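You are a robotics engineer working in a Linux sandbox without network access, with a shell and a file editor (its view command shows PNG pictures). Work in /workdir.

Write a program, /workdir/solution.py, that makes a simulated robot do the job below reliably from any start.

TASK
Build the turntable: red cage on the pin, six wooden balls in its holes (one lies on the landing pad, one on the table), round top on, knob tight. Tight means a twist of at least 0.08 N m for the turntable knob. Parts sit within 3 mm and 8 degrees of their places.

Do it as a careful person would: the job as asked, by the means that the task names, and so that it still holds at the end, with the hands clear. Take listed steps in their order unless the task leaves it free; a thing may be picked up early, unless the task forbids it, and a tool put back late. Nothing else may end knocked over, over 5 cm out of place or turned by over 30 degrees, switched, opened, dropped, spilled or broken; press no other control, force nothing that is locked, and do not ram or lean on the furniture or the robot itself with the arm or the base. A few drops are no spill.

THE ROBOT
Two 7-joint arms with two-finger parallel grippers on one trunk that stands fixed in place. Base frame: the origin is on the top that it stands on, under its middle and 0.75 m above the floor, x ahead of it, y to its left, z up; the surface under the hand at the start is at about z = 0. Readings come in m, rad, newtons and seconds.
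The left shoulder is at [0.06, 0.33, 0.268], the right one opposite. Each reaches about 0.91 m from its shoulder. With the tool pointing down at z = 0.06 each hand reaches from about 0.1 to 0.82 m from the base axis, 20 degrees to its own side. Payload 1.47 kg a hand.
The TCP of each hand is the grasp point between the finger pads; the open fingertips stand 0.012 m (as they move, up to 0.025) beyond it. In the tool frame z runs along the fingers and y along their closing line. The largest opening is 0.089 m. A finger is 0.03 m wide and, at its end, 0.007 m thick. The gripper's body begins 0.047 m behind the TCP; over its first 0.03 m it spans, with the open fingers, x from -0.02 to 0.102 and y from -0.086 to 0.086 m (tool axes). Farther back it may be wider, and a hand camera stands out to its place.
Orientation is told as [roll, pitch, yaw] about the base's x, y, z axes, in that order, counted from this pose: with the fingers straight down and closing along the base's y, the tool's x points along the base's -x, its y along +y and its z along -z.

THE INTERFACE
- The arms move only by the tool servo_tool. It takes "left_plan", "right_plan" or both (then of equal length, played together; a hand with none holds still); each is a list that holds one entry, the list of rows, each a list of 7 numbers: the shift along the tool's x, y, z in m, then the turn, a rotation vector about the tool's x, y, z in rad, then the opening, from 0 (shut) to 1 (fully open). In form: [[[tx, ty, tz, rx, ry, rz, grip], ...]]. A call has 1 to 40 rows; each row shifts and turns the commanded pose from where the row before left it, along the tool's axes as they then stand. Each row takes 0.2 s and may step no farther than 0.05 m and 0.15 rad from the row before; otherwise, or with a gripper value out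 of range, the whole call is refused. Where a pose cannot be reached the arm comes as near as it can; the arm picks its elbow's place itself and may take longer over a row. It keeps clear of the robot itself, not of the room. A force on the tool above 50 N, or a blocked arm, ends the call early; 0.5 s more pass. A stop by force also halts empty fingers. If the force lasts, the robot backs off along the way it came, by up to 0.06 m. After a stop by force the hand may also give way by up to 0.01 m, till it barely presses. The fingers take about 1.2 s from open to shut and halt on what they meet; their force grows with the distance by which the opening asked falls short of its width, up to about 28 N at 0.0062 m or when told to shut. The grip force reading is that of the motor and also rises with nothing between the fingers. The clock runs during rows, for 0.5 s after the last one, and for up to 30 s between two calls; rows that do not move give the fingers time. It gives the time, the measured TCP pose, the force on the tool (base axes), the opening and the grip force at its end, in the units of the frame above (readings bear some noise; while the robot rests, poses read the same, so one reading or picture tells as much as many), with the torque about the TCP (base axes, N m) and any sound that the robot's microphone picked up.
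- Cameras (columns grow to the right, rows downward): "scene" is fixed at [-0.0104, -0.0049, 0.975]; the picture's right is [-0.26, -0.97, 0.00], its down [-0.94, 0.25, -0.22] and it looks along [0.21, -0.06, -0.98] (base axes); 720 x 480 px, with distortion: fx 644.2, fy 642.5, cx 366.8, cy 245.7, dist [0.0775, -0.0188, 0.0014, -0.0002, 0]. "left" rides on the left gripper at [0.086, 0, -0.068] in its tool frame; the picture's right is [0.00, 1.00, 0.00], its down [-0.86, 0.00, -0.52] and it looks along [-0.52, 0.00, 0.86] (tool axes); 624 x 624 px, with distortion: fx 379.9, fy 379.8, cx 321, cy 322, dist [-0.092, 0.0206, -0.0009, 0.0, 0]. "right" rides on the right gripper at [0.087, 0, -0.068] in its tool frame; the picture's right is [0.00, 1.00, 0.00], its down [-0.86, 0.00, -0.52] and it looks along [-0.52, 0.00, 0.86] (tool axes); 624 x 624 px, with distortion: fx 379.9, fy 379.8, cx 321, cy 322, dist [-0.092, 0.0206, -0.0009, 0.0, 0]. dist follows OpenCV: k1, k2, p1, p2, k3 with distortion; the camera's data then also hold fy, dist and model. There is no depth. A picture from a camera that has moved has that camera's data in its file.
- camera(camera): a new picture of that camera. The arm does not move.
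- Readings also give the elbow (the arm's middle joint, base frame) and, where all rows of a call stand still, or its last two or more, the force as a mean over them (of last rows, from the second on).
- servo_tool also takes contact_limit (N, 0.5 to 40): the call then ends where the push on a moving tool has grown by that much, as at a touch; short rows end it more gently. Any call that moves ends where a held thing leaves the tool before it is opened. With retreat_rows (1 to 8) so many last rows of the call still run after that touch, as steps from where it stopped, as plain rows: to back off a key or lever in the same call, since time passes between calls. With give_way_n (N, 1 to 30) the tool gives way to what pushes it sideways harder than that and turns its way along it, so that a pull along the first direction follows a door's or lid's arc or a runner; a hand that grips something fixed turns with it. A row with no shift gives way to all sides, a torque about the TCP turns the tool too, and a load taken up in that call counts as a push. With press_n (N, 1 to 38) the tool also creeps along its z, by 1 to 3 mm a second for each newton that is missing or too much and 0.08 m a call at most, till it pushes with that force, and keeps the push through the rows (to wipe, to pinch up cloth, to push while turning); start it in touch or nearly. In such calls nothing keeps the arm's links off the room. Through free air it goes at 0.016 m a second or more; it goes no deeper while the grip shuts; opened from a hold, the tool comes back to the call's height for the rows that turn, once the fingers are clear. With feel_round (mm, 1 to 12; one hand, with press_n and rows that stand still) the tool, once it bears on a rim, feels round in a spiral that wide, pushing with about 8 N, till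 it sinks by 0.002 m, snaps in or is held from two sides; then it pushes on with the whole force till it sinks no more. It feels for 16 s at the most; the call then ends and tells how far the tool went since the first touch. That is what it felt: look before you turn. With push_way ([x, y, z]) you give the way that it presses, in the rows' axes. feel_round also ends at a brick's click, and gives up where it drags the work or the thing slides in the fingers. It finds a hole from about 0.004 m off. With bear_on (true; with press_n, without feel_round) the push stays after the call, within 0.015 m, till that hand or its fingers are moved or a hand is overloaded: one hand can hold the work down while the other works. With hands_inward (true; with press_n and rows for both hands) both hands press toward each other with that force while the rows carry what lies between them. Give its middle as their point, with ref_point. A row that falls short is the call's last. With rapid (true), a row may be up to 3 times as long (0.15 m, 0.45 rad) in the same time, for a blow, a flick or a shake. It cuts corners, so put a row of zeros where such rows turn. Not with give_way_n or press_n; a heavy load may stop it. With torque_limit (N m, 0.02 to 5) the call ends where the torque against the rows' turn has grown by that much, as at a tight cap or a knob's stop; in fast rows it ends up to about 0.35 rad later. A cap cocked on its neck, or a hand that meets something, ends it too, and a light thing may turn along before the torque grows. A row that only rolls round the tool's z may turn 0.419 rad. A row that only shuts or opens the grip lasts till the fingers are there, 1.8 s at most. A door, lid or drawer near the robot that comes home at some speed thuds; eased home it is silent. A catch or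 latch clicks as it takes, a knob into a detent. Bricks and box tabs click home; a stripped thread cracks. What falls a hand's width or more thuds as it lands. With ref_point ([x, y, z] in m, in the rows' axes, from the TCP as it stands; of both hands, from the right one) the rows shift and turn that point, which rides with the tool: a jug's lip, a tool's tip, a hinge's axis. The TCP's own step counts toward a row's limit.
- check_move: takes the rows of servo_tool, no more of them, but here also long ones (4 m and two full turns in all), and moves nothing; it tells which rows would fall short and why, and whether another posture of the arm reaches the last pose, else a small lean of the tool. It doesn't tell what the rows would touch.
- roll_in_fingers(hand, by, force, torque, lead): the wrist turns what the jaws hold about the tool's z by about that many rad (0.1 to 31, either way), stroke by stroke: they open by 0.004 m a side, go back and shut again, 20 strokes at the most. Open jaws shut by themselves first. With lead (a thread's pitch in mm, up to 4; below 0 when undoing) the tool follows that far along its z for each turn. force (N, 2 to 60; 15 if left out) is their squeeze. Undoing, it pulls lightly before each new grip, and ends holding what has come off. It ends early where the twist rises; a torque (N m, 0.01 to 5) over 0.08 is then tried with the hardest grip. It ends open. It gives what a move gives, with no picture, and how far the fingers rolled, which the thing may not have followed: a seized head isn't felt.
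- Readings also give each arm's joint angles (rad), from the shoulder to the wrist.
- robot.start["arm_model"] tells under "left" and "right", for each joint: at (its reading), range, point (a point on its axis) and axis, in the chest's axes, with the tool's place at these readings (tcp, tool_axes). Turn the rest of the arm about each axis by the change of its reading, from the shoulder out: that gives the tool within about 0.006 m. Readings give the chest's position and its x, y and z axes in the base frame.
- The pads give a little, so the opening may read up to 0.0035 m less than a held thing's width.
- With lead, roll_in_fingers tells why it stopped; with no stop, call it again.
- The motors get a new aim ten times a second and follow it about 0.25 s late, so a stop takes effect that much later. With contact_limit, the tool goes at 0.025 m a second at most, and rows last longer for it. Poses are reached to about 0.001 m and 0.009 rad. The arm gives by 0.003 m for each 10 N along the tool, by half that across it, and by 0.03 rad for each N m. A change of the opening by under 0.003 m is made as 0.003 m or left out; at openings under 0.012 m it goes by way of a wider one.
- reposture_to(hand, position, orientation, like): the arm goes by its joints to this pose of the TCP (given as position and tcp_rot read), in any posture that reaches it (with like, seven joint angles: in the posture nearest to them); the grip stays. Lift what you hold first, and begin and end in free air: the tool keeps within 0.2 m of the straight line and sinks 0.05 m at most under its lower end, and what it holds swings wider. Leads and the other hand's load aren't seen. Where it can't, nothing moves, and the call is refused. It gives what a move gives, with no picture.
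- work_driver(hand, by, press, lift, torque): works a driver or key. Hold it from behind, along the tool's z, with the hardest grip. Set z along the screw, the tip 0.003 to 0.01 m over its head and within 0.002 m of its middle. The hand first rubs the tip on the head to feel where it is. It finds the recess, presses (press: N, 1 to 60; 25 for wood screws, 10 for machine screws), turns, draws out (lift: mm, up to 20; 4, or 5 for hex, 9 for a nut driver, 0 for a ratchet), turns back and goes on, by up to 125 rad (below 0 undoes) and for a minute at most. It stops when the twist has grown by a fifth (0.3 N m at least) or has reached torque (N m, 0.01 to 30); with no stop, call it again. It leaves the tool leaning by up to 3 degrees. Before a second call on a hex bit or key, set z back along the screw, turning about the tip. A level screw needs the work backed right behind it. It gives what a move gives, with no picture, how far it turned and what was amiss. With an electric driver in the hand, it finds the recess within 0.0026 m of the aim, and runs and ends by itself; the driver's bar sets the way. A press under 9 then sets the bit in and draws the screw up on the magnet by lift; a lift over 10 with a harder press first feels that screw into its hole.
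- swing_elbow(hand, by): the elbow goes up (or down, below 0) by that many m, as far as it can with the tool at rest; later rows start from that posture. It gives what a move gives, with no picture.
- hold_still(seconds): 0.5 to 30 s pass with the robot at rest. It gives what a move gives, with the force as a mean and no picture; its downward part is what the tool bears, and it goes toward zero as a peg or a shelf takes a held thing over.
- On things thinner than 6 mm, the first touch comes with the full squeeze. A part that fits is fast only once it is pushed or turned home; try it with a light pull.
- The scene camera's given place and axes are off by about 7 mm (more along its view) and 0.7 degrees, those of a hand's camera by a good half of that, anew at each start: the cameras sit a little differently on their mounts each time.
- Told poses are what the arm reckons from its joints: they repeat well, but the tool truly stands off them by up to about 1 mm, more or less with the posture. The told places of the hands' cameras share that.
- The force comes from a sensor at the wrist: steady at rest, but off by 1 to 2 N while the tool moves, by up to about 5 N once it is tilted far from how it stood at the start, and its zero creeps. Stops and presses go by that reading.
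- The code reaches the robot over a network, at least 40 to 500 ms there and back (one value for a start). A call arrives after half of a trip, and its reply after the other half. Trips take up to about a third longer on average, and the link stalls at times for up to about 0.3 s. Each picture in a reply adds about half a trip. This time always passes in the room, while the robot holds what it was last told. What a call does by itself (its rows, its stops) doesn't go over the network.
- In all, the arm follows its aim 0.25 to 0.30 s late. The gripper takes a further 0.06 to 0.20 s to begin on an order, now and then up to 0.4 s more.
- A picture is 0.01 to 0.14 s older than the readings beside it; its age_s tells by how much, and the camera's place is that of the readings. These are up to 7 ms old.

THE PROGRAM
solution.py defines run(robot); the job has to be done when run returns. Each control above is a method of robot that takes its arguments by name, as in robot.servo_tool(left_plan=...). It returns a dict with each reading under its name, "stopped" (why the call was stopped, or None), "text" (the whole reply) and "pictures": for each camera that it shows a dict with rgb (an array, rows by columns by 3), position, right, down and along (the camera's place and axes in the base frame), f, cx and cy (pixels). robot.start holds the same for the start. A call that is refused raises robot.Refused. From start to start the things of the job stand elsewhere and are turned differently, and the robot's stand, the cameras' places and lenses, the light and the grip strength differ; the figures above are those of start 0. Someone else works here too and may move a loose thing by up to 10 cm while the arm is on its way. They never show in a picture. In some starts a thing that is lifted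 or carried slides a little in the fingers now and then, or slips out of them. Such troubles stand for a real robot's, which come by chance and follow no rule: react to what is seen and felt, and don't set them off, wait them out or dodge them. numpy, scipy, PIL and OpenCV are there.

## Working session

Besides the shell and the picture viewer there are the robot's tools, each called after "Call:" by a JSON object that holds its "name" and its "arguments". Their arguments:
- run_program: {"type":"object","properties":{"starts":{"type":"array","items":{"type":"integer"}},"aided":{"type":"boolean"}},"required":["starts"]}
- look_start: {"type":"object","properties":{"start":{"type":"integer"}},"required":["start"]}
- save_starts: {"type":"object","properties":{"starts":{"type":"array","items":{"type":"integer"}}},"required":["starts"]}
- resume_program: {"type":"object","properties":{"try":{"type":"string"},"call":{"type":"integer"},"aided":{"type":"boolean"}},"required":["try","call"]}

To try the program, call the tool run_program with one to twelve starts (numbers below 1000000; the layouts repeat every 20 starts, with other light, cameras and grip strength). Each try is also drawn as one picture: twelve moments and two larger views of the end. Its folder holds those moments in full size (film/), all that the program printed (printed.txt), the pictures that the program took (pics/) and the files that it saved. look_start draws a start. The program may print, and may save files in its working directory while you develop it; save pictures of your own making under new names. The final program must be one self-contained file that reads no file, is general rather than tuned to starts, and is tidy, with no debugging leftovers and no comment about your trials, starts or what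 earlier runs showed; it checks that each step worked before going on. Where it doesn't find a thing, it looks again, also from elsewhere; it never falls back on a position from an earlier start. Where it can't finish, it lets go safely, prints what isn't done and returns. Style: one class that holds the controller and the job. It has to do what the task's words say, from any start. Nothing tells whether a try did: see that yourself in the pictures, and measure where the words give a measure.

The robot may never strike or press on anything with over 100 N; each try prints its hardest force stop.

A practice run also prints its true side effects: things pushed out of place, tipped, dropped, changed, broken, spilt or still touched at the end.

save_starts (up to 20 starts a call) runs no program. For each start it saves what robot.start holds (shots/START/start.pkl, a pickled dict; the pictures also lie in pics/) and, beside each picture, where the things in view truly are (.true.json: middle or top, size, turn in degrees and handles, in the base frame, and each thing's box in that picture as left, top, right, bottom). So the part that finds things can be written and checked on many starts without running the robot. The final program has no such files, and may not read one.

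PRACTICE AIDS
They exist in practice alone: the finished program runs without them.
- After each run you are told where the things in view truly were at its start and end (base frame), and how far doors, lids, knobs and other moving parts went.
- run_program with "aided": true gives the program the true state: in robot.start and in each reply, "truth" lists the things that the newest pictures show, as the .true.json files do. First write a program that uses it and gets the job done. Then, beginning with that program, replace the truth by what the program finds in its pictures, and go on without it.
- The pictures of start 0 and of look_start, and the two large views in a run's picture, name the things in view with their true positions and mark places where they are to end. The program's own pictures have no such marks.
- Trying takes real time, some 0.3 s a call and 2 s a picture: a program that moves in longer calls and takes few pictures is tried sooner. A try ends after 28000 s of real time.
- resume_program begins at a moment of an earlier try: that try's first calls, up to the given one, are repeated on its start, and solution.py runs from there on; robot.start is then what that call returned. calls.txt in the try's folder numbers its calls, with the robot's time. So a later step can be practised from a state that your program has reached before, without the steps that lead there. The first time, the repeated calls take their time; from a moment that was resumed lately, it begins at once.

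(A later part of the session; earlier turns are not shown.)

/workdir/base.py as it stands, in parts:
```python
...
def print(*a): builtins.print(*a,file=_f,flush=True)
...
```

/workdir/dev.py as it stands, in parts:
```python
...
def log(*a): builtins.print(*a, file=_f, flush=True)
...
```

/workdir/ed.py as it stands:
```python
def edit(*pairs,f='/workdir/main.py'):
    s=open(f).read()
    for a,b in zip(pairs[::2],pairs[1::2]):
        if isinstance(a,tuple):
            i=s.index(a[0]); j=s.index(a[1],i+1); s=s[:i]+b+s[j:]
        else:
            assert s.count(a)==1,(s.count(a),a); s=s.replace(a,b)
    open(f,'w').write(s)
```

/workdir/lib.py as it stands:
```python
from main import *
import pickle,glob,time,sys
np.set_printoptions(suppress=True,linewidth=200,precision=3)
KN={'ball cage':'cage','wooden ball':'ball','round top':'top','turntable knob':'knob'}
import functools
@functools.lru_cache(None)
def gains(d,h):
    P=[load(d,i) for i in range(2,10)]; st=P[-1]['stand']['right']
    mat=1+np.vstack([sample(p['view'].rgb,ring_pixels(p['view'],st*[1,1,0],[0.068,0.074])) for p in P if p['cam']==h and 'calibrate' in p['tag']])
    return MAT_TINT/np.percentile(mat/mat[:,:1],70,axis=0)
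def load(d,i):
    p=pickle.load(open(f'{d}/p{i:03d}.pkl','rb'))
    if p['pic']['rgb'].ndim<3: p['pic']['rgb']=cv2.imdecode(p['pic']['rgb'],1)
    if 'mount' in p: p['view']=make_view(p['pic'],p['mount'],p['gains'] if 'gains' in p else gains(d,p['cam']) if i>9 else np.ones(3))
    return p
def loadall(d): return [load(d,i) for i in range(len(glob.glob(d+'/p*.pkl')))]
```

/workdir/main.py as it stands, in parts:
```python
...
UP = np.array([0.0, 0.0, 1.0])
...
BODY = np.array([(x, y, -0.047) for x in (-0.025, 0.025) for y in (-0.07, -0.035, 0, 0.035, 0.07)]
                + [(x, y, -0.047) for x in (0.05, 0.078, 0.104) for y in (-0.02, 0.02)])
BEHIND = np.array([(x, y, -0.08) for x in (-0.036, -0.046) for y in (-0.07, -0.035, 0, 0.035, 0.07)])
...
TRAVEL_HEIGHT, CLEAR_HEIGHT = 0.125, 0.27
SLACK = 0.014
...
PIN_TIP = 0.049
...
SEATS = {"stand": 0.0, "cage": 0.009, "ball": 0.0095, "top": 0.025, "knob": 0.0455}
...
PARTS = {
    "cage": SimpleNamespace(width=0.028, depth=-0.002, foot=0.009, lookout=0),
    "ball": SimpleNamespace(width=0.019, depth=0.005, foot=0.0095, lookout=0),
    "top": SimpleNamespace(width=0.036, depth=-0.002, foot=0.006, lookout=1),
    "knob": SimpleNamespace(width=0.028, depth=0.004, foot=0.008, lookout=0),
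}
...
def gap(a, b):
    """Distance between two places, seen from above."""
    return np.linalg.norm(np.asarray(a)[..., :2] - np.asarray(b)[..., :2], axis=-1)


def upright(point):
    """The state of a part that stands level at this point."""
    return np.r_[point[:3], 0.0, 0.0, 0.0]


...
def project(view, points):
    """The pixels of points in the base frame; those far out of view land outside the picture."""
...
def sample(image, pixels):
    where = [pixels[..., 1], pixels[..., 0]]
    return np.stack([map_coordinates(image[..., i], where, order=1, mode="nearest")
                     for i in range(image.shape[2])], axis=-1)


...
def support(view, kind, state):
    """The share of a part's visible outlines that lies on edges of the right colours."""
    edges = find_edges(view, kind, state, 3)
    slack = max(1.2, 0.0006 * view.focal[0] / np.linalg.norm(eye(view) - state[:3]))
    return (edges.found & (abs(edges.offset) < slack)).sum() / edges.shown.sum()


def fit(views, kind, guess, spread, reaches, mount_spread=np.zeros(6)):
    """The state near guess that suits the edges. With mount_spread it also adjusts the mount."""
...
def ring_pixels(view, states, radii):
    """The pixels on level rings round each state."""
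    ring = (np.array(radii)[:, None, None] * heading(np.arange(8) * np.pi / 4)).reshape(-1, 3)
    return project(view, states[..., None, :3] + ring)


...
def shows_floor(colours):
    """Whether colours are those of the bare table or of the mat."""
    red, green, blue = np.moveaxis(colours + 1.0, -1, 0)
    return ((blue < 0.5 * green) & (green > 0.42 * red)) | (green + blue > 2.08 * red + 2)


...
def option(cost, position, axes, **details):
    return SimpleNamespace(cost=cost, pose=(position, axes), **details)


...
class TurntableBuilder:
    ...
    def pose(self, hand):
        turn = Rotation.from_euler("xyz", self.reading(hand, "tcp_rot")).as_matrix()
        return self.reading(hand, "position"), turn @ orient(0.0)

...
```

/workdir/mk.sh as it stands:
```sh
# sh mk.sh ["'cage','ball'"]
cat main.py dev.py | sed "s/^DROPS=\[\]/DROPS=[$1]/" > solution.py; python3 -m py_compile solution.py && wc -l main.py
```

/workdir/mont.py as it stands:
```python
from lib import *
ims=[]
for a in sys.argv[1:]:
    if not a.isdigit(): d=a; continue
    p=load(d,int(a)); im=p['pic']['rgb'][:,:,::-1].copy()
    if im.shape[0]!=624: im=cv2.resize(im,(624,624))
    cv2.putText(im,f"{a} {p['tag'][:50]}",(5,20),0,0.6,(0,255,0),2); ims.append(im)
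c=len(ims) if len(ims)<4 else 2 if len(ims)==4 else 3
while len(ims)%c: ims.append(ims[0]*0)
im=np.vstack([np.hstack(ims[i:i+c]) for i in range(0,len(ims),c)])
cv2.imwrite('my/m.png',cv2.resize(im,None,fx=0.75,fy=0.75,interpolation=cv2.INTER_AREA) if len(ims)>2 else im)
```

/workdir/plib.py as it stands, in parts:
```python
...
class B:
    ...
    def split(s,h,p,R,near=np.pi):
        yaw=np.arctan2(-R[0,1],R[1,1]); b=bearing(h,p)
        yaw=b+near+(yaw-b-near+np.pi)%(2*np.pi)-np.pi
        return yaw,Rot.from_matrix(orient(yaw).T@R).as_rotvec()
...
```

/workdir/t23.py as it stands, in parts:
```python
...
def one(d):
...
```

```bash
cd /workdir && python3 sm.py runs/019*; for r in runs/019*; do echo == $r; grep -A14 "DROP" $r/log.txt | grep "DROP\|test drop\|TRUTH" | sed "s/ F \[.*//; s/  */ /g; s/,//g" | cut -c1-90; done
```

```text
019_start400 SCc+ LOST@59 . . Bb+ LOST@105 . b+ LOST@133 . bb NOGRASP@164 b NOGRASP@177 b NOGRASP@190 b NOGRASP@203 b+ LOST@219 . b NOGRASP@244 b+. b+. b+. b+. b+. Bb+. b NOGRASP@450 b NOGRASP@463 b NOGRASP@476 b NOGRASP@489 b NOGRASP@502 Bb NOGRASP@521 Bb NOGRASP@541 BBb NOGRASP@567 BBBBb NOGRASP@611 BBBb NOGRASP@642 bBBB | cf 0 cpu 151 pics 173 calls 670 | Not done: six balls in the cage, top on, knob tight (no loose ball could be found and grasped).
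019_start401 SCc+ LOST@60  UNSEATED@72 . cc+. . Bb+ LOST@140 . bb+ LOST@169 . bb+ LOST@197 . b+. b+. b+. b+. Tt+ LOST@327  UNSEATED@340  UNSEATED@352 tt NOGRASP@371 t+. Kk+ LOST@420  UNSEATED@432 . kKkKkKkKKkKKKkKKkKkKkKK | cf 0 cpu 148 pics 157 calls 591 | Not done: knob tight (no loose knob could be found and grasped).
019_start403 SCc+ LOST@58  UNSEATED@70 . cc+. . Bb+ LOST@137 . b+ LOST@159 . bb+ LOST@187 . bb+. b+. b+. b+. BbBBBBBBBBBBBBB | cf 0 cpu 105 pics 106 calls 402 | Not done: six balls in the cage, top on, knob tight (no loose ball could be found and grasped).
019_start409 SCc+ LOST@59  UNSEATED@71 . cc+. . Bb+ LOST@139 . b+ LOST@162 . b+ LOST@184 . b NOGRASP@203 b NOGRASP@216 b NOGRASP@229 b+. b+. b+. b+. b+. Bb+. Tt+ LOST@413  UNSEATED@426 . . t+ LOST@455  UNSEATED@468 . . tt+. Kk+ LOST@537 . .  | cf 0 cpu 111 pics 136 calls 630 | The turntable is built.
== runs/019_start400
 DROP cage row 13 of 16
#58 t=92.3 l [0.2625 -0.1905 0.1332] [0.0 -0.002 0.002]
 TRUTH ball cage [0.259 -0.16 0.047] -88.0 0
 DROP ball row 4 of 20
#104 t=163.4 l [0.2678 0.1116 0.1266] [0.002 0.002 -0.075]
 TRUTH wooden ball [0.267 0.125 0.01] 84.0 118
 DROP ball row 15 of 20
#132 t=212.4 l [0.2907 -0.1753 0.1237] [-0.003 0.002 -0.476]
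 TRUTH wooden ball [0.289 0.057 0.014] 34.0 126
 DROP ball row 8 of 18
#218 t=383.0 l [0.2434 -0.1357 0.1248] [-0.002 0.136 1.183]
 TRUTH wooden ball [0.243 -0.129 0.056] 47.0 148
== runs/019_start401
 DROP cage row 4 of 16
#59 t=111.0 l [0.3114 0.05 0.1279] [0.002 0.093 -0.142]
 TRUTH ball cage [0.311 0.091 0.013] -78.0 0
 DROP ball row 19 of 23
#139 t=270.7 l [0.2778 -0.1301 0.1094] [0.002 -0.002 -0.316]
 TRUTH wooden ball [0.277 -0.129 0.048] 77.0 84
 DROP ball row 9 of 13
#168 t=326.2 l [0.3442 -0.1518 0.1099] [0.002 0.003 -0.325]
 TRUTH wooden ball [0.344 -0.151 0.048] 172.0 165
 DROP ball row 4 of 13
#196 t=379.9 l [0.3204 -0.0636 0.1246] [0.0 0.005 0.239]
 DROP top row 9 of 14
#326 t=665.5 r [0.306 -0.164 0.1362] [0.003 0.333 -0.049]
 TRUTH round top [0.291 -0.199 0.045] -36.0 40
 DROP knob row 24 of 37
#419 t=865.3 l [0.3328 -0.1039 0.1271] [0.002 0.0 2.843]
 TRUTH turntable knob [0.361 -0.062 0.012] 134.0 180
== runs/019_start403
 DROP cage row 12 of 16
#57 t=79.6 l [0.3118 -0.1389 0.1383] [-0.004 0.141 -0.002]
 TRUTH ball cage [0.305 -0.053 0.033] -79.0 16
 DROP ball row 7 of 17
#136 t=192.2 l [0.3715 -0.0712 0.1238] [0.004 -0.002 0.002]
 TRUTH wooden ball [0.388 -0.058 0.014] -65.0 78
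 DROP ball row 8 of 11
#158 t=227.6 l [0.3463 -0.1415 0.0948] [0.0 0.002 0.005]
 TRUTH wooden ball [0.345 -0.14 0.048] -89.0 117
 DROP ball row 8 of 12
#186 t=269.2 l [0.2759 -0.1414 0.1098] [0.002 0.003 0.002]
 TRUTH wooden ball [-0.028 -0.449 0.01] -145.0 48
== runs/019_start409
 DROP cage row 7 of 16
#58 t=78.4 l [0.3106 -0.0227 0.1315] [-0.005 0.085 -0.086]
 TRUTH ball cage [0.312 0.036 0.021] -73.0 15
 DROP ball row 9 of 21
#138 t=190.6 l [0.3228 0.0253 0.1241] [0.0 0.001 -0.035]
 TRUTH wooden ball [0.322 0.041 0.014] 94.0 90
 DROP ball row 3 of 15
#161 t=225.5 l [0.3157 0.0188 0.1255] [-0.003 0.005 -0.005]
 TRUTH wooden ball [0.321 0.044 0.014] 95.0 88
 DROP ball row 7 of 14
#183 t=259.5 l [0.2855 -0.0983 0.1243] [0.005 -0.004 -0.096]
 TRUTH wooden ball [0.285 -0.069 0.014] 55.0 94
 DROP top row 3 of 13
#412 t=664.3 r [0.2338 -0.2542 0.1257] [-0.042 0.314 0.885]
 DROP knob row 34 of 37
#536 t=860.2 l [0.3103 -0.1404 0.1272] [-0.002 0.002 -2.269]
 TRUTH turntable knob [0.31 -0.141 0.09] 58.0 0
```

```bash
cd /workdir && f() { awk -v a=$2 -v b=$3 '/^#/{n=substr($1,2)+0} n>=a && n<=b' runs/$1/log.txt | grep "PLAN\|STOP\|GRASP\|snap<grasp\|SPOT\|LOST\|HELD\|SEATED\|TRUTH r" | sed "s/'//g; s/  */ /g; s/,//g; s/Tz.*STOP/STOP/" | cut -c1-150; echo; }; f 019_start409 190 245; f 019_start400 150 245;  f 019_start409 412 470; f 019_start401 327 385
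```

```text
 SPOT cage [ 0.31 -0.1412 0.0474] 0.2 pics 46 47
 SEATED cage True [ 0.31 -0.1412 0.0384] [-0.0635 0.9837 2.0309 3.0781 4.1253 5.1725]
 SPOT ball [ 0.2855 -0.0983 0.016 ] 0.32 pics 48 49
 PLAN left ball cost 0.75 yaw -0.52 lean 0.00
#200 pic 50 left snap<grasp<fetch<load_balls
#201 t=288.8 l [0.2842 -0.0689 0.0624] [-0.007 0.0 -0.524] F [-0.7 0.7 1.2] STOP stopped in row 5 (left hand): the force on the tool changed by as muc
 GRASP ball False
 SPOT ball [ 0.2845 -0.0693 0.013 ] 0.32 pics 51 52
 PLAN left ball cost 1.22 yaw 1.05 lean 0.00
#213 pic 53 left snap<grasp<fetch<load_balls
#214 t=314.2 l [0.2845 -0.0689 0.0682] [-0.004 0.003 1.045] F [-0.8 -0.1 1.3] STOP stopped in row 4 (left hand): the force on the tool changed by as m
 GRASP ball False
 SPOT ball [ 0.2846 -0.0694 0.0142] 0.32 pics 54 55
 PLAN left ball cost 1.27 yaw -0.70 lean 0.21
#226 pic 56 left snap<grasp<fetch<load_balls
#227 t=341.3 l [0.2842 -0.0683 0.0492] [-0.005 0.209 -0.698] F [-0.7 1.1 0.0] STOP stopped in row 9 (left hand): the force on the tool changed by as m
 GRASP ball False
 SPOT ball [ 0.2847 -0.0694 0.0129] 0.32 pics 57 58
 PLAN left ball cost 1.69 yaw 4.71 lean 0.07
#239 pic 59 left snap<grasp<fetch<load_balls
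 GRASP ball True
 HELD ball slid [ 0.3 -0.6 -0.8] [-0. 0.] err [ 0.6 -0.5 -0.6] tilt 101

 SPOT ball [ 0.2907 -0.1753 0.016 ] 0.32 pics 39 40
 SPOT ball [ 0.2606 -0.0856 0.0135] 0.32 pics 41 42
 PLAN left ball cost 0.47 yaw 0.70 lean 0.07
#161 pic 43 left snap<grasp<fetch<load_balls
#162 t=259.5 l [0.26 -0.0853 0.0519] [0.0 0.068 0.696] F [0.0 0.8 2.1] STOP stopped in row 8 (left hand): the force on the tool changed by as much as 
 GRASP ball False
 SPOT ball [ 0.2607 -0.0856 0.0153] 0.32 pics 44 45
 PLAN left ball cost 0.60 yaw -0.70 lean -0.07
#174 pic 46 left snap<grasp<fetch<load_balls
#175 t=288.8 l [0.2617 -0.0854 0.0525] [0.004 -0.07 -0.697] F [0.2 0.3 1.1] STOP stopped in row 8 (left hand): the force on the tool changed by as muc
 GRASP ball False
 SPOT ball [ 0.261 -0.0854 0.0148] 0.32 pics 47 48
 PLAN left ball cost 1.20 yaw 0.87 lean 0.00
#187 pic 49 left snap<grasp<fetch<load_balls
#188 t=318.0 l [0.2623 -0.0843 0.0505] [-0.003 0.0 0.873] F [0.6 1.7 1.6] STOP stopped in row 8 (left hand): the force on the tool changed by as much 
 GRASP ball False
 SPOT ball [ 0.2608 -0.0858 0.014 ] 0.32 pics 50 51
 PLAN left ball cost 1.48 yaw 0.00 lean 0.42
#200 pic 52 left snap<grasp<fetch<load_balls
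#201 t=346.6 l [0.2628 -0.0849 0.0449] [0.0 0.421 0.002] F [0.2 0.7 1.7] STOP stopped in row 11 (left hand): the force on the tool changed by as much 
 GRASP ball False
 SPOT ball [ 0.2608 -0.0854 0.0148] 0.32 pics 53 54
 PLAN left ball cost 1.63 yaw 1.92 lean 0.14
#213 pic 55 left snap<grasp<fetch<load_balls
 GRASP ball True
#218 t=383.0 l [0.2434 -0.1357 0.1248] [-0.002 0.136 1.183] F [0.1 0.1 0.2] STOP test drop 
 LOST!
 SPOT cage [ 0.2594 -0.1593 0.0472] 0.2 pics 56 57
 SPOT cage [ 0.2594 -0.1593 0.0472] 0.2 pics 58 59
 SEATED cage True [ 0.2587 -0.159 0.0382] [-0.4903 0.5569 1.6041 2.6513 3.6985]
 SPOT ball [ 0.2434 -0.1357 0.016 ] 0.32 pics 60 61
 PLAN left ball cost 1.72 yaw 0.00 lean 0.00
#241 pic 62 left snap<grasp<fetch<load_balls
#242 t=426.3 l [0.2436 -0.13 0.0802] [-0.002 0.003 0.0] F [-0.1 0.4 1.2] STOP stopped in row 11 (left hand): the force on the tool changed by as much 
 GRASP ball False

#412 t=664.3 r [0.2338 -0.2542 0.1257] [-0.042 0.314 0.885] F [0.4 -0.7 -0.4] STOP test drop 
 LOST!
 SPOT top [ 0.3103 -0.1416 0.0634] 0.2 pics 100 101
 SPOT top [ 0.3103 -0.1416 0.0634] 0.2 pics 102 103
 SEATED top False [ 0.3103 -0.1416 0.0384] 
 SPOT cage [ 0.3103 -0.1416 0.0474] 0.2 pics 104 105
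 SEATED cage True [ 0.3103 -0.1416 0.0384] []
 SPOT cage [ 0.3103 -0.1416 0.0474] 0.2 pics 106 107
 SEATED cage True [ 0.3103 -0.1416 0.0384] []
 SPOT top [ 0.2338 -0.2542 0.014 ] 0.32 pics 108 109
 PLAN right top cost 4.00 yaw 6.11 lean 0.35
#450 pic 110 right snap<grasp<fetch<mount_disc<mount_top
 GRASP top True
#454 t=731.7 r [0.2705 -0.2051 0.1304] [0.002 0.319 -0.082] F [0.5 -0.4 -0.5] STOP stopped in row 8 (right hand): the held thing left the tool; the co
 LOST!
 TRUTH round top [0.24 -0.244 0.015] -87.0 6
 SPOT top [ 0.3103 -0.1416 0.0634] 0.2 pics 111 112
 SPOT top [ 0.3103 -0.1416 0.0634] 0.2 pics 113 114
 SEATED top False [ 0.3103 -0.1416 0.0384] 

 LOST!
 TRUTH round top [0.291 -0.199 0.045] -36.0 40
 SPOT top [ 0.3115 -0.1411 0.0642] 0.2 pics 81 82
 SPOT top [ 0.3115 -0.1411 0.0642] 0.2 pics 83 84
 SEATED top False [ 0.3115 -0.1411 0.0392] 
 SPOT cage [ 0.3115 -0.1411 0.0482] 0.2 pics 85 86
 SPOT cage [ 0.3115 -0.1411 0.0482] 0.2 pics 87 88
 SEATED cage False [ 0.3115 -0.1411 0.0392] 
 SPOT top [ 0.3061 -0.1634 0.014 ] 0.32 pics 89 90
 SPOT top [ 0.2928 -0.1976 0.0439] 0.32 pics 91 92
 PLAN left top cost 3.46 yaw -0.17 lean -0.14
#368 pic 93 left snap<grasp<fetch<mount_disc<mount_top
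 GRASP top False
 SPOT top [ 0.2924 -0.1975 0.044 ] 0.32 pics 94 95
 PLAN left top cost 3.62 yaw 0.70 lean 0.35
#381 pic 96 left snap<grasp<fetch<mount_disc<mount_top
 GRASP top True
```

```bash
cd /workdir && cat > t26.py <<'E'
from lib import *
import re
for d in sys.argv[1:]:
    L=open(d+'/log.txt').read().split('\n'); out=[]
    for n,l in enumerate(L):
        m=re.match(r'\s+SPOT (\w+) \[(.*)\] 0.2 pics (\d+) (\d+)',l)
        if m and 'SEEN' in L[n+1]:
            st=np.array(re.search(r'\[(.*?)\]',L[n+1])[1].split(),float)
            P=[load(d,int(i)) for i in (m[3],m[4])]; V=[p['view'] for p in P]
            b=upright(np.r_[st[:2],P[0]['stand']['left'][2]])
            b2=fit(V,'stand rim',b,[0.001]*3+[0]*3,(4,2))
            out.append('%s%.2f/%.2f/%.0f'%(m[1][0],np.mean([support(v,'stand rim',b) for v in V]),np.mean([support(v,'stand rim',b2) for v in V]),1000*gap(b,b2)))
    print(d[5:],' '.join(out))
E
python3 t26.py runs/019* runs/018* runs/017_start212 runs/017_start205; python3 mont.py runs/019_start400 18 19 56
```

```text
019_start400 c0.07/0.12/1 c0.06/0.27/4 c0.08/0.11/1 c0.09/0.27/1 c0.07/0.11/0 c0.10/0.29/2 c0.16/0.15/0 c0.08/0.26/3 c0.09/0.16/2 c0.09/0.22/1 c0.11/0.19/3 c0.07/0.28/1 c0.09/0.15/2 c0.08/0.29/1 c0.07/0.17/2 c0.08/0.25/1 c0.08/0.18/2 c0.06/0.23/2 c0.06/0.11/1 c0.09/0.24/2 c0.04/0.19/2 c0.10/0.26/1
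019_start401 s0.99/1.00/0 c0.44/0.77/1 c0.47/0.70/1 c0.45/0.76/1 c0.48/0.79/1 c0.52/0.76/1 c0.49/0.77/1 c0.45/0.77/1 c0.65/0.76/1 c0.60/0.78/1 t0.05/0.17/4 c0.27/0.47/0 t0.40/0.44/1 t0.42/0.42/0
019_start403 c0.02/0.04/0 c0.01/0.07/1 s0.90/0.89/0 c0.75/0.75/0 c0.77/0.77/0 c0.74/0.74/0 c0.70/0.78/0 c0.67/0.74/0 c0.72/0.77/0 c0.74/0.75/0 c0.75/0.74/0 c0.68/0.77/0
019_start409 s1.00/1.00/0 c0.59/0.74/1 c0.48/0.74/1 c0.57/0.74/1 c0.52/0.73/1 c0.54/0.74/1 c0.47/0.74/1 c0.47/0.77/1 c0.52/0.75/1 c0.53/0.78/1 c0.52/0.78/1 c0.53/0.78/1 c0.64/0.77/1 c0.57/0.78/1 t0.03/0.06/1 c0.62/0.76/1 c0.56/0.77/1 t0.40/0.43/0 k0.42/0.43/0 k0.44/0.44/0
018_start206 c0.54/0.78/1 c0.57/0.76/1 c0.53/0.79/1 c0.59/0.81/1 c0.51/0.80/1 c0.45/0.79/1 c0.70/0.84/1 c0.47/0.81/1 t0.36/0.45/1 k0.41/0.42/0 k0.44/0.44/0
018_start303 c0.38/0.70/1 c0.35/0.61/1 c0.55/0.62/0 c0.45/0.64/1 c0.34/0.71/1 c0.47/0.62/1 c0.40/0.57/1 c0.53/0.72/0 t0.26/0.43/1 k0.35/0.33/1 k0.32/0.39/0
018_start304 c0.62/0.79/1 c0.59/0.79/1 c0.50/0.79/1 c0.66/0.79/1 c0.56/0.80/1 c0.55/0.79/1 c0.53/0.80/1 c0.50/0.80/1 t0.43/0.46/0 k0.36/0.46/0 k0.45/0.47/0
018_start308 c0.46/0.55/1 c0.58/0.65/1 c0.62/0.68/1 c0.47/0.65/1 c0.57/0.66/1 c0.54/0.64/1 c0.49/0.60/1 c0.60/0.70/1 t0.25/0.31/1 k0.24/0.30/1 k0.31/0.38/1
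018_start314 c0.51/0.73/1 c0.43/0.74/1 c0.51/0.71/1 c0.58/0.82/1 c0.58/0.80/1 c0.57/0.70/1 c0.45/0.80/1 c0.53/0.72/1 t0.41/0.43/1 k0.41/0.39/0 k0.46/0.44/0
018_start315 c0.62/0.78/1 c0.54/0.79/1 c0.73/0.81/1 c0.64/0.80/1 c0.57/0.82/1 c0.61/0.80/1 c0.48/0.78/1 c0.61/0.83/1 c0.50/0.82/1 t0.25/0.44/1 k0.47/0.48/0 k0.47/0.46/0
018_start316 c0.54/0.77/1 c0.40/0.64/1 c0.50/0.77/1 c0.56/0.76/1 c0.51/0.79/1 c0.64/0.78/1 c0.58/0.81/1 c0.60/0.78/1 t0.19/0.45/1 k0.44/0.45/0 k0.44/0.45/0
018_start319 c0.34/0.58/1 c0.25/0.59/1 c0.33/0.58/1 c0.39/0.59/1 c0.46/0.62/1 c0.29/0.57/1 c0.31/0.59/1 c0.48/0.64/1 t0.36/0.41/1 k0.42/0.42/0 k0.39/0.39/0
017_start212 c0.62/0.56/0 c0.66/0.57/0 c0.66/0.56/0 c0.65/0.60/0 c0.60/0.60/0 c0.64/0.72/1 c0.58/0.66/1 c0.58/0.71/0 t0.28/0.36/1 k0.43/0.41/0 k0.41/0.40/0
017_start205 c0.51/0.67/1 c0.57/0.77/1 c0.50/0.73/1 c0.50/0.75/1 c0.48/0.79/1 c0.56/0.80/1 c0.49/0.80/1 c0.54/0.81/1 t0.30/0.43/1 k0.44/0.43/0 k0.44/0.42/0
```

View /workdir/my/m.png

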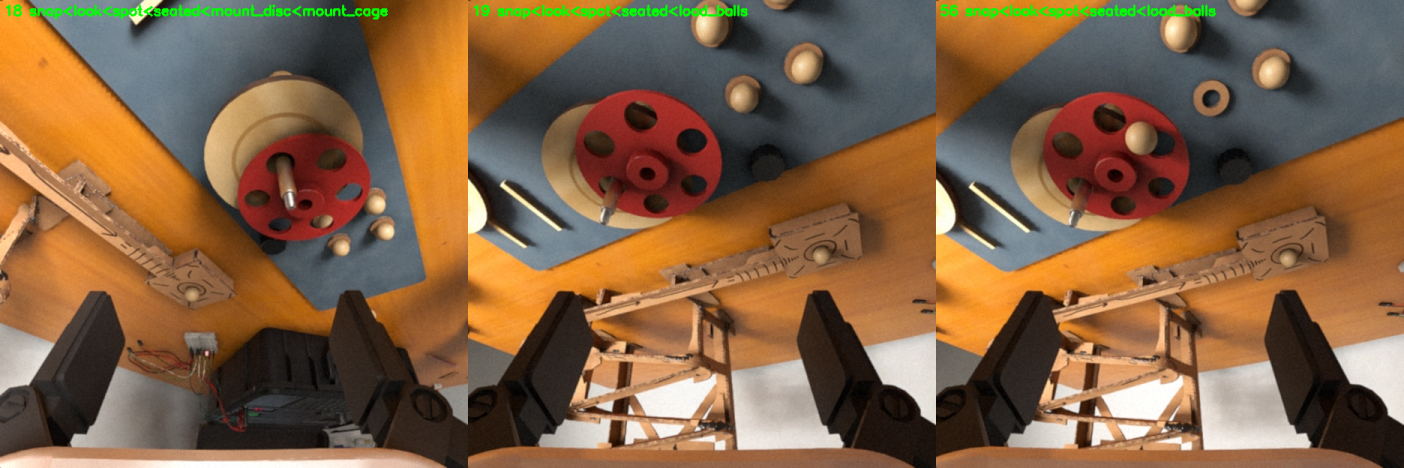

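```bash
cd /workdir && python3 - <<'E'
from ed import edit
edit('''                state, view = seen.state, seen.views[0]
                board = ring_pixels(view, np.r_[state[:2], self.stand["left"][2]], [0.053])
''','''                state, board = seen.state, upright([*seen.state[:2], self.stand["left"][2]])
''',
'''                        and shows_floor(sample(view.rgb, board)).mean() < 0.3):
''','''                        and (gap(state, seat) < 0.004 or shows_board(seen.views, board))):
''',
'''def empty_holes(''','''def shows_board(views, state):
    """Whether the rim of the stand's board shows round this state."""
    state = fit(views, "stand rim", state, NUDGE, (4, 2))
    return np.mean([support(view, "stand rim", state) for view in views]) > 0.35


def empty_holes(''',
'fit([view], kind, state, [0.001] * 3 + [0] * 3, (4, 2))','fit([view], kind, state, NUDGE, (4, 2))',
'''USUAL_HEIGHT =''','''NUDGE = [0.001, 0.001, 0.001, 0, 0, 0]
USUAL_HEIGHT =''',
('def clutter(','class TurntableBuilder'),'''def clutter(seen, pose, opening, stand):
    """How much the fingers and the gripper would overhang other things round a sighted part,
    above all tall ones and the stand."""
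    fingers = [(x, side * (opening / 2 + y), z) for x in (-0.016, 0, 0.016)
               for y, z in ((0.003, 0.024), (0.009, 0.02), (0.018, -0.003)) for side in (-1, 1)]
    fingers, body, behind = (pose[0] + shape @ pose[1].T for shape in (fingers, BODY, BEHIND))
    hand = np.vstack([fingers, body])
    on_stand = sum(np.sum((gap(hand, stand) < radius) & (hand[:, 2] < stand[2] + height + 0.005))
                   for radius, height in ((0.062, SEATS["top"]), (0.022, PIN_TIP)))
    taken, tall = obstacles(seen, body)
    return (3 * np.sqrt(on_stand) + tall.sum() + np.mean(taken * np.where(body[:, 2] < 0.06, 3.0, 0.5))
            + 3 * obstacles(seen, fingers)[0].mean() + 3 * obstacles(seen, behind)[1].mean())


''',
('def obstacles(','    taken = ~shows'),'''def obstacles(seen, points):
    """For each point near a sighted part, whether a thing lies under it, and whether that is a
    tall, dark one."""
    low, high = (np.array([sample(view.rgb, project(view, points * [1, 1, 0] + height * UP))
                           for view in seen.views]) for height in (seen.state[2], 0.09))
''',
('        stand, options = self.stand[hand], []\n        axis = axis_of','        axis = axis_of'),'        options = []\n',
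('                body = pose[0] + BODY @ axes.T\n','                options.append(option(cost, *pose'),'''                cost = (max(2 * lean, -4 * lean) + 0.3 * abs(yaw)
                        + clutter(seen, pose, PARTS[kind].width + SLACK, self.stand[hand])
                        + sum(np.cos(yaw - failed.yaw) ** 2 / (1 + 5 * abs(lean - failed.lean))
                              for failed in failures))
''',
'''        start, end = ((np.r_[position[:2], max(position[2], TRAVEL_HEIGHT)], axes)
''','''        lowest = np.clip(pose[0][2], *TRAVEL_HEIGHTS)
        start, end = ((np.r_[position[:2], max(position[2], lowest)], axes)
''',
'TRAVEL_HEIGHT, CLEAR_HEIGHT = 0.125, 0.27','TRAVEL_HEIGHTS, CLEAR_HEIGHT = (0.125, 0.14), 0.27')
E
sed -n '/def plan_grasp/,/def grasp/p' main.py; python3 t23.py runs/019_start409 runs/019_start401 runs/017_start206 runs/016_start137 runs/017_start210 runs/018_start319
```

```text
    def plan_grasp(self, hand, kind, seen, failures):
        """The best option to grasp a sighted part, unlike those that have failed, or None."""
        options = []
        axis = axis_of(seen.state) if np.hypot(*seen.state[3:5]) > 0.025 else UP
        for lean in [0.0] if kind == "knob" else LEANS:
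            hold = hold_point(kind, lean)
            if kind != "ball" and not self.pin_poses(hand, kind, hold, lean):
                continue
            for yaw in YAWS:
                axes = orient(yaw, lean, axis)
                pose = seen.state[:3] - axes @ hold, axes
                cost = (max(2 * lean, -4 * lean) + 0.3 * abs(yaw)
                        + clutter(seen, pose, PARTS[kind].width + SLACK, self.stand[hand])
                        + sum(np.cos(yaw - failed.yaw) ** 2 / (1 + 5 * abs(lean - failed.lean))
                              for failed in failures))
                options.append(option(cost, *pose, yaw=yaw, lean=lean))
        return self.choose(hand, options)

    def grasp(self, hand, kind, seen, plan):
019_start409 12 cage [0.31  0.097 0.013] old (y 0.00 l 0.00 c 3.25) new (y 0.17 l 0.00 c 3.14)
019_start409 33 ball [0.301 0.194 0.009] old (y 0.00 l 0.00 c 0.00) new (y 0.00 l 0.00 c 0.00) (y 1.40 l 0.00 c 0.45) (y 0.00 l 0.14 c 0.89) (y 1.40 l 0.14 c 1.34)
019_start409 43 ball [0.309 0.007 0.015] old (y -0.17 l 0.00 c 0.08) new (y 0.87 l 0.00 c 0.32)
019_start409 48 ball [ 0.294 -0.11   0.045] old (y 0.00 l 0.00 c 2.19) new (y -0.70 l 0.28 c 13.68)
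019_start409 51 ball [ 0.285 -0.069  0.014] old (y -0.52 l 0.00 c 0.78) new (y 4.89 l 0.14 c 1.19)
019_start401 12 cage [0.311 0.097 0.014] old (y 0.00 l 0.00 c 3.22) new (y 0.17 l 0.00 c 3.10)
019_start401 33 ball [0.314 0.245 0.009] old (y 0.00 l 0.00 c 0.00) new (y 0.17 l 0.00 c 0.05) (y 1.22 l 0.07 c 0.69) (y 0.00 l -0.07 c 1.07) (y 5.06 l 0.00 c 0.92)
019_start401 47 ball [ 0.311 -0.037  0.015] old (y 0.70 l 0.00 c 0.30) new (y 0.00 l 0.00 c 0.29)
019_start401 91 top [ 0.292 -0.198  0.044] old (y -0.17 l -0.14 c 3.46) new (y 1.22 l 0.63 c 4.02)
019_start401 102 knob [ 0.388 -0.014  0.015] old (y -0.17 l 0.00 c 0.08) new (y 0.00 l 0.00 c 0.00)
017_start206 12 cage [0.309 0.098 0.013] old (y 0.17 l 0.00 c 3.30) new (y 0.00 l 0.00 c 3.22)
017_start206 22 ball [0.261 0.008 0.016] old (y -0.17 l 0.00 c 0.08) new (y 0.00 l 0.00 c 0.17)
017_start206 40 ball [0.354 0.254 0.009] old (y 0.52 l 0.00 c 0.16) new (y 0.70 l -0.07 c 0.79) (y 0.52 l -0.21 c 1.57) (y 0.17 l 0.07 c 2.23) (y 4.89 l 0.63 c 1.95)
016_start137 22 ball [0.21  0.172 0.008] old (y 0.00 l 0.07 c 0.14) new (y 0.00 l 0.07 c 0.14) (y 1.22 l -0.07 c 0.72) (y -0.35 l 0.14 c 1.04) (y 0.70 l 0.21 c 1.47)
016_start137 28 ball [ 0.39  -0.037  0.028] old (y 0.35 l 0.00 c 3.07) new (y 0.00 l 0.00 c 3.19)
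016_start137 46 ball [ 0.162 -0.043  0.014] old (y 0.70 l 0.00 c 0.27) new (y 0.87 l 0.00 c 0.29)
017_start210 12 cage [0.31  0.098 0.014] old (y 0.00 l 0.00 c 3.25) new (y 0.17 l 0.00 c 3.07)
017_start210 22 ball [0.353 0.195 0.011] old (y 0.00 l 0.00 c 0.00) new (y 0.17 l 0.00 c 0.08) (y 1.57 l 0.00 c 0.50) (y 0.00 l -0.07 c 1.00) (y 1.22 l 0.14 c 1.37)
018_start319 12 cage [ 0.209 -0.002  0.014] old (y 0.00 l 0.00 c 3.25) new (y 0.17 l 0.00 c 3.17)
018_start319 40 ball [0.227 0.146 0.01 ] old (y 0.00 l 0.00 c 0.00) new (y 0.00 l 0.00 c 0.00) (y 1.57 l 0.00 c 0.50) (y 0.00 l 0.14 c 0.90) (y 0.87 l 0.07 c 1.45)
018_start319 46 ball [ 0.209 -0.136  0.016] old (y -0.17 l 0.00 c 0.15) new (y 0.00 l 0.00 c 0.29)
018_start319 52 ball [ 0.162 -0.136  0.014] old (y 0.00 l 0.00 c 0.03) new (y -0.35 l 0.00 c 0.30)
018_start319 68 knob [ 0.284 -0.117  0.011] old (y -0.70 l 0.00 c 0.24) new (y 0.00 l 0.00 c 0.06)
```

```bash
cd /workdir && python3 - <<'E'
from ed import edit
edit(('    fingers = [(x, side * (opening / 2 + y), z)','class TurntableBuilder'),'''    fingers = [(x, side * (opening / 2 + y), z) for y, z in FINGER for x in (-0.016, 0, 0.016)
               for side in (-1, 1)]
    fingers, body, behind = (pose[0] + shape @ pose[1].T for shape in (fingers, BODY, BEHIND))
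    hand = np.vstack([fingers, body])
    hits = (gap(hand, stand) < 0.022) & (hand[:, 2] < stand[2] + PIN_TIP + 0.005)
    if seen.state[2] < stand[2]:
        hits |= (gap(hand, stand) < 0.062) & (hand[:, 2] < stand[2] + SEATS["top"] + 0.005)
    taken, tall = obstacles(seen, body)
    return (3 * np.sqrt(hits.sum()) + tall.sum() + np.mean(taken * np.where(body[:, 2] < 0.06, 3.0, 0.5))
            + 3 * obstacles(seen, fingers[:12])[0].mean() + 3 * obstacles(seen, behind)[1].mean())


''',
'''WIDEST = 0.089
''','''FINGER = ((0.003, 0.024), (0.01, 0.02), (0.018, -0.003))
WIDEST = 0.089
''',
'''# The robot. In the tool frame, BODY outlines the underside of a gripper and its camera, and
# BEHIND the room that its back needs next to something tall.
''','''# The robot. In the tool frame, BODY outlines the underside of a gripper and its camera, BEHIND
# the room that its back needs next to something tall, and FINGER how thick a finger is at each z.
''')
E
python3 t23.py runs/019_start409 runs/019_start401 runs/018_start319; sh mk.sh "'cage','ball','ball','top','knob'"
```

```text
019_start409 12 cage [0.31  0.097 0.013] old (y 0.00 l 0.00 c 3.25) new (y -0.17 l 0.07 c 3.19)
019_start409 33 ball [0.301 0.194 0.009] old (y 0.00 l 0.00 c 0.00) new (y 0.00 l 0.00 c 0.00) (y 1.40 l 0.00 c 0.45) (y 0.00 l 0.14 c 0.89) (y 1.40 l 0.14 c 1.34)
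019_start409 38 ball [0.321 0.041 0.013] old (y 0.70 l 0.00 c 0.27) new (y 0.00 l 0.00 c 0.28)
019_start409 48 ball [ 0.294 -0.11   0.045] old (y 0.00 l 0.00 c 2.19) new (y -0.70 l 0.28 c 3.46)
019_start409 51 ball [ 0.285 -0.069  0.014] old (y -0.52 l 0.00 c 0.78) new (y 4.89 l 0.14 c 1.36)
019_start401 12 cage [0.311 0.097 0.014] old (y 0.00 l 0.00 c 3.22) new (y -0.17 l 0.07 c 3.19)
019_start401 33 ball [0.314 0.245 0.009] old (y 0.00 l 0.00 c 0.00) new (y 0.17 l 0.00 c 0.05) (y 1.22 l 0.07 c 0.69) (y 0.00 l -0.07 c 1.07) (y 5.06 l 0.00 c 0.92)
019_start401 47 ball [ 0.311 -0.037  0.015] old (y 0.70 l 0.00 c 0.30) new (y 0.00 l 0.00 c 0.12)
019_start401 102 knob [ 0.388 -0.014  0.015] old (y -0.17 l 0.00 c 0.08) new (y 0.00 l 0.00 c 0.00)
018_start319 12 cage [ 0.209 -0.002  0.014] old (y 0.00 l 0.00 c 3.25) new (y -0.17 l 0.07 c 3.16)
018_start319 40 ball [0.227 0.146 0.01 ] old (y 0.00 l 0.00 c 0.00) new (y 0.00 l 0.00 c 0.00) (y 1.57 l 0.00 c 0.50) (y 0.00 l 0.14 c 0.90) (y 0.87 l 0.07 c 1.45)
018_start319 46 ball [ 0.209 -0.136  0.016] old (y -0.17 l 0.00 c 0.15) new (y 0.00 l 0.00 c 0.12)
018_start319 52 ball [ 0.162 -0.136  0.014] old (y 0.00 l 0.00 c 0.03) new (y -0.17 l 0.00 c 0.08)
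018_start319 68 knob [ 0.284 -0.117  0.011] old (y -0.70 l 0.00 c 0.24) new (y 0.00 l 0.00 c 0.06)
1008 main.py
```

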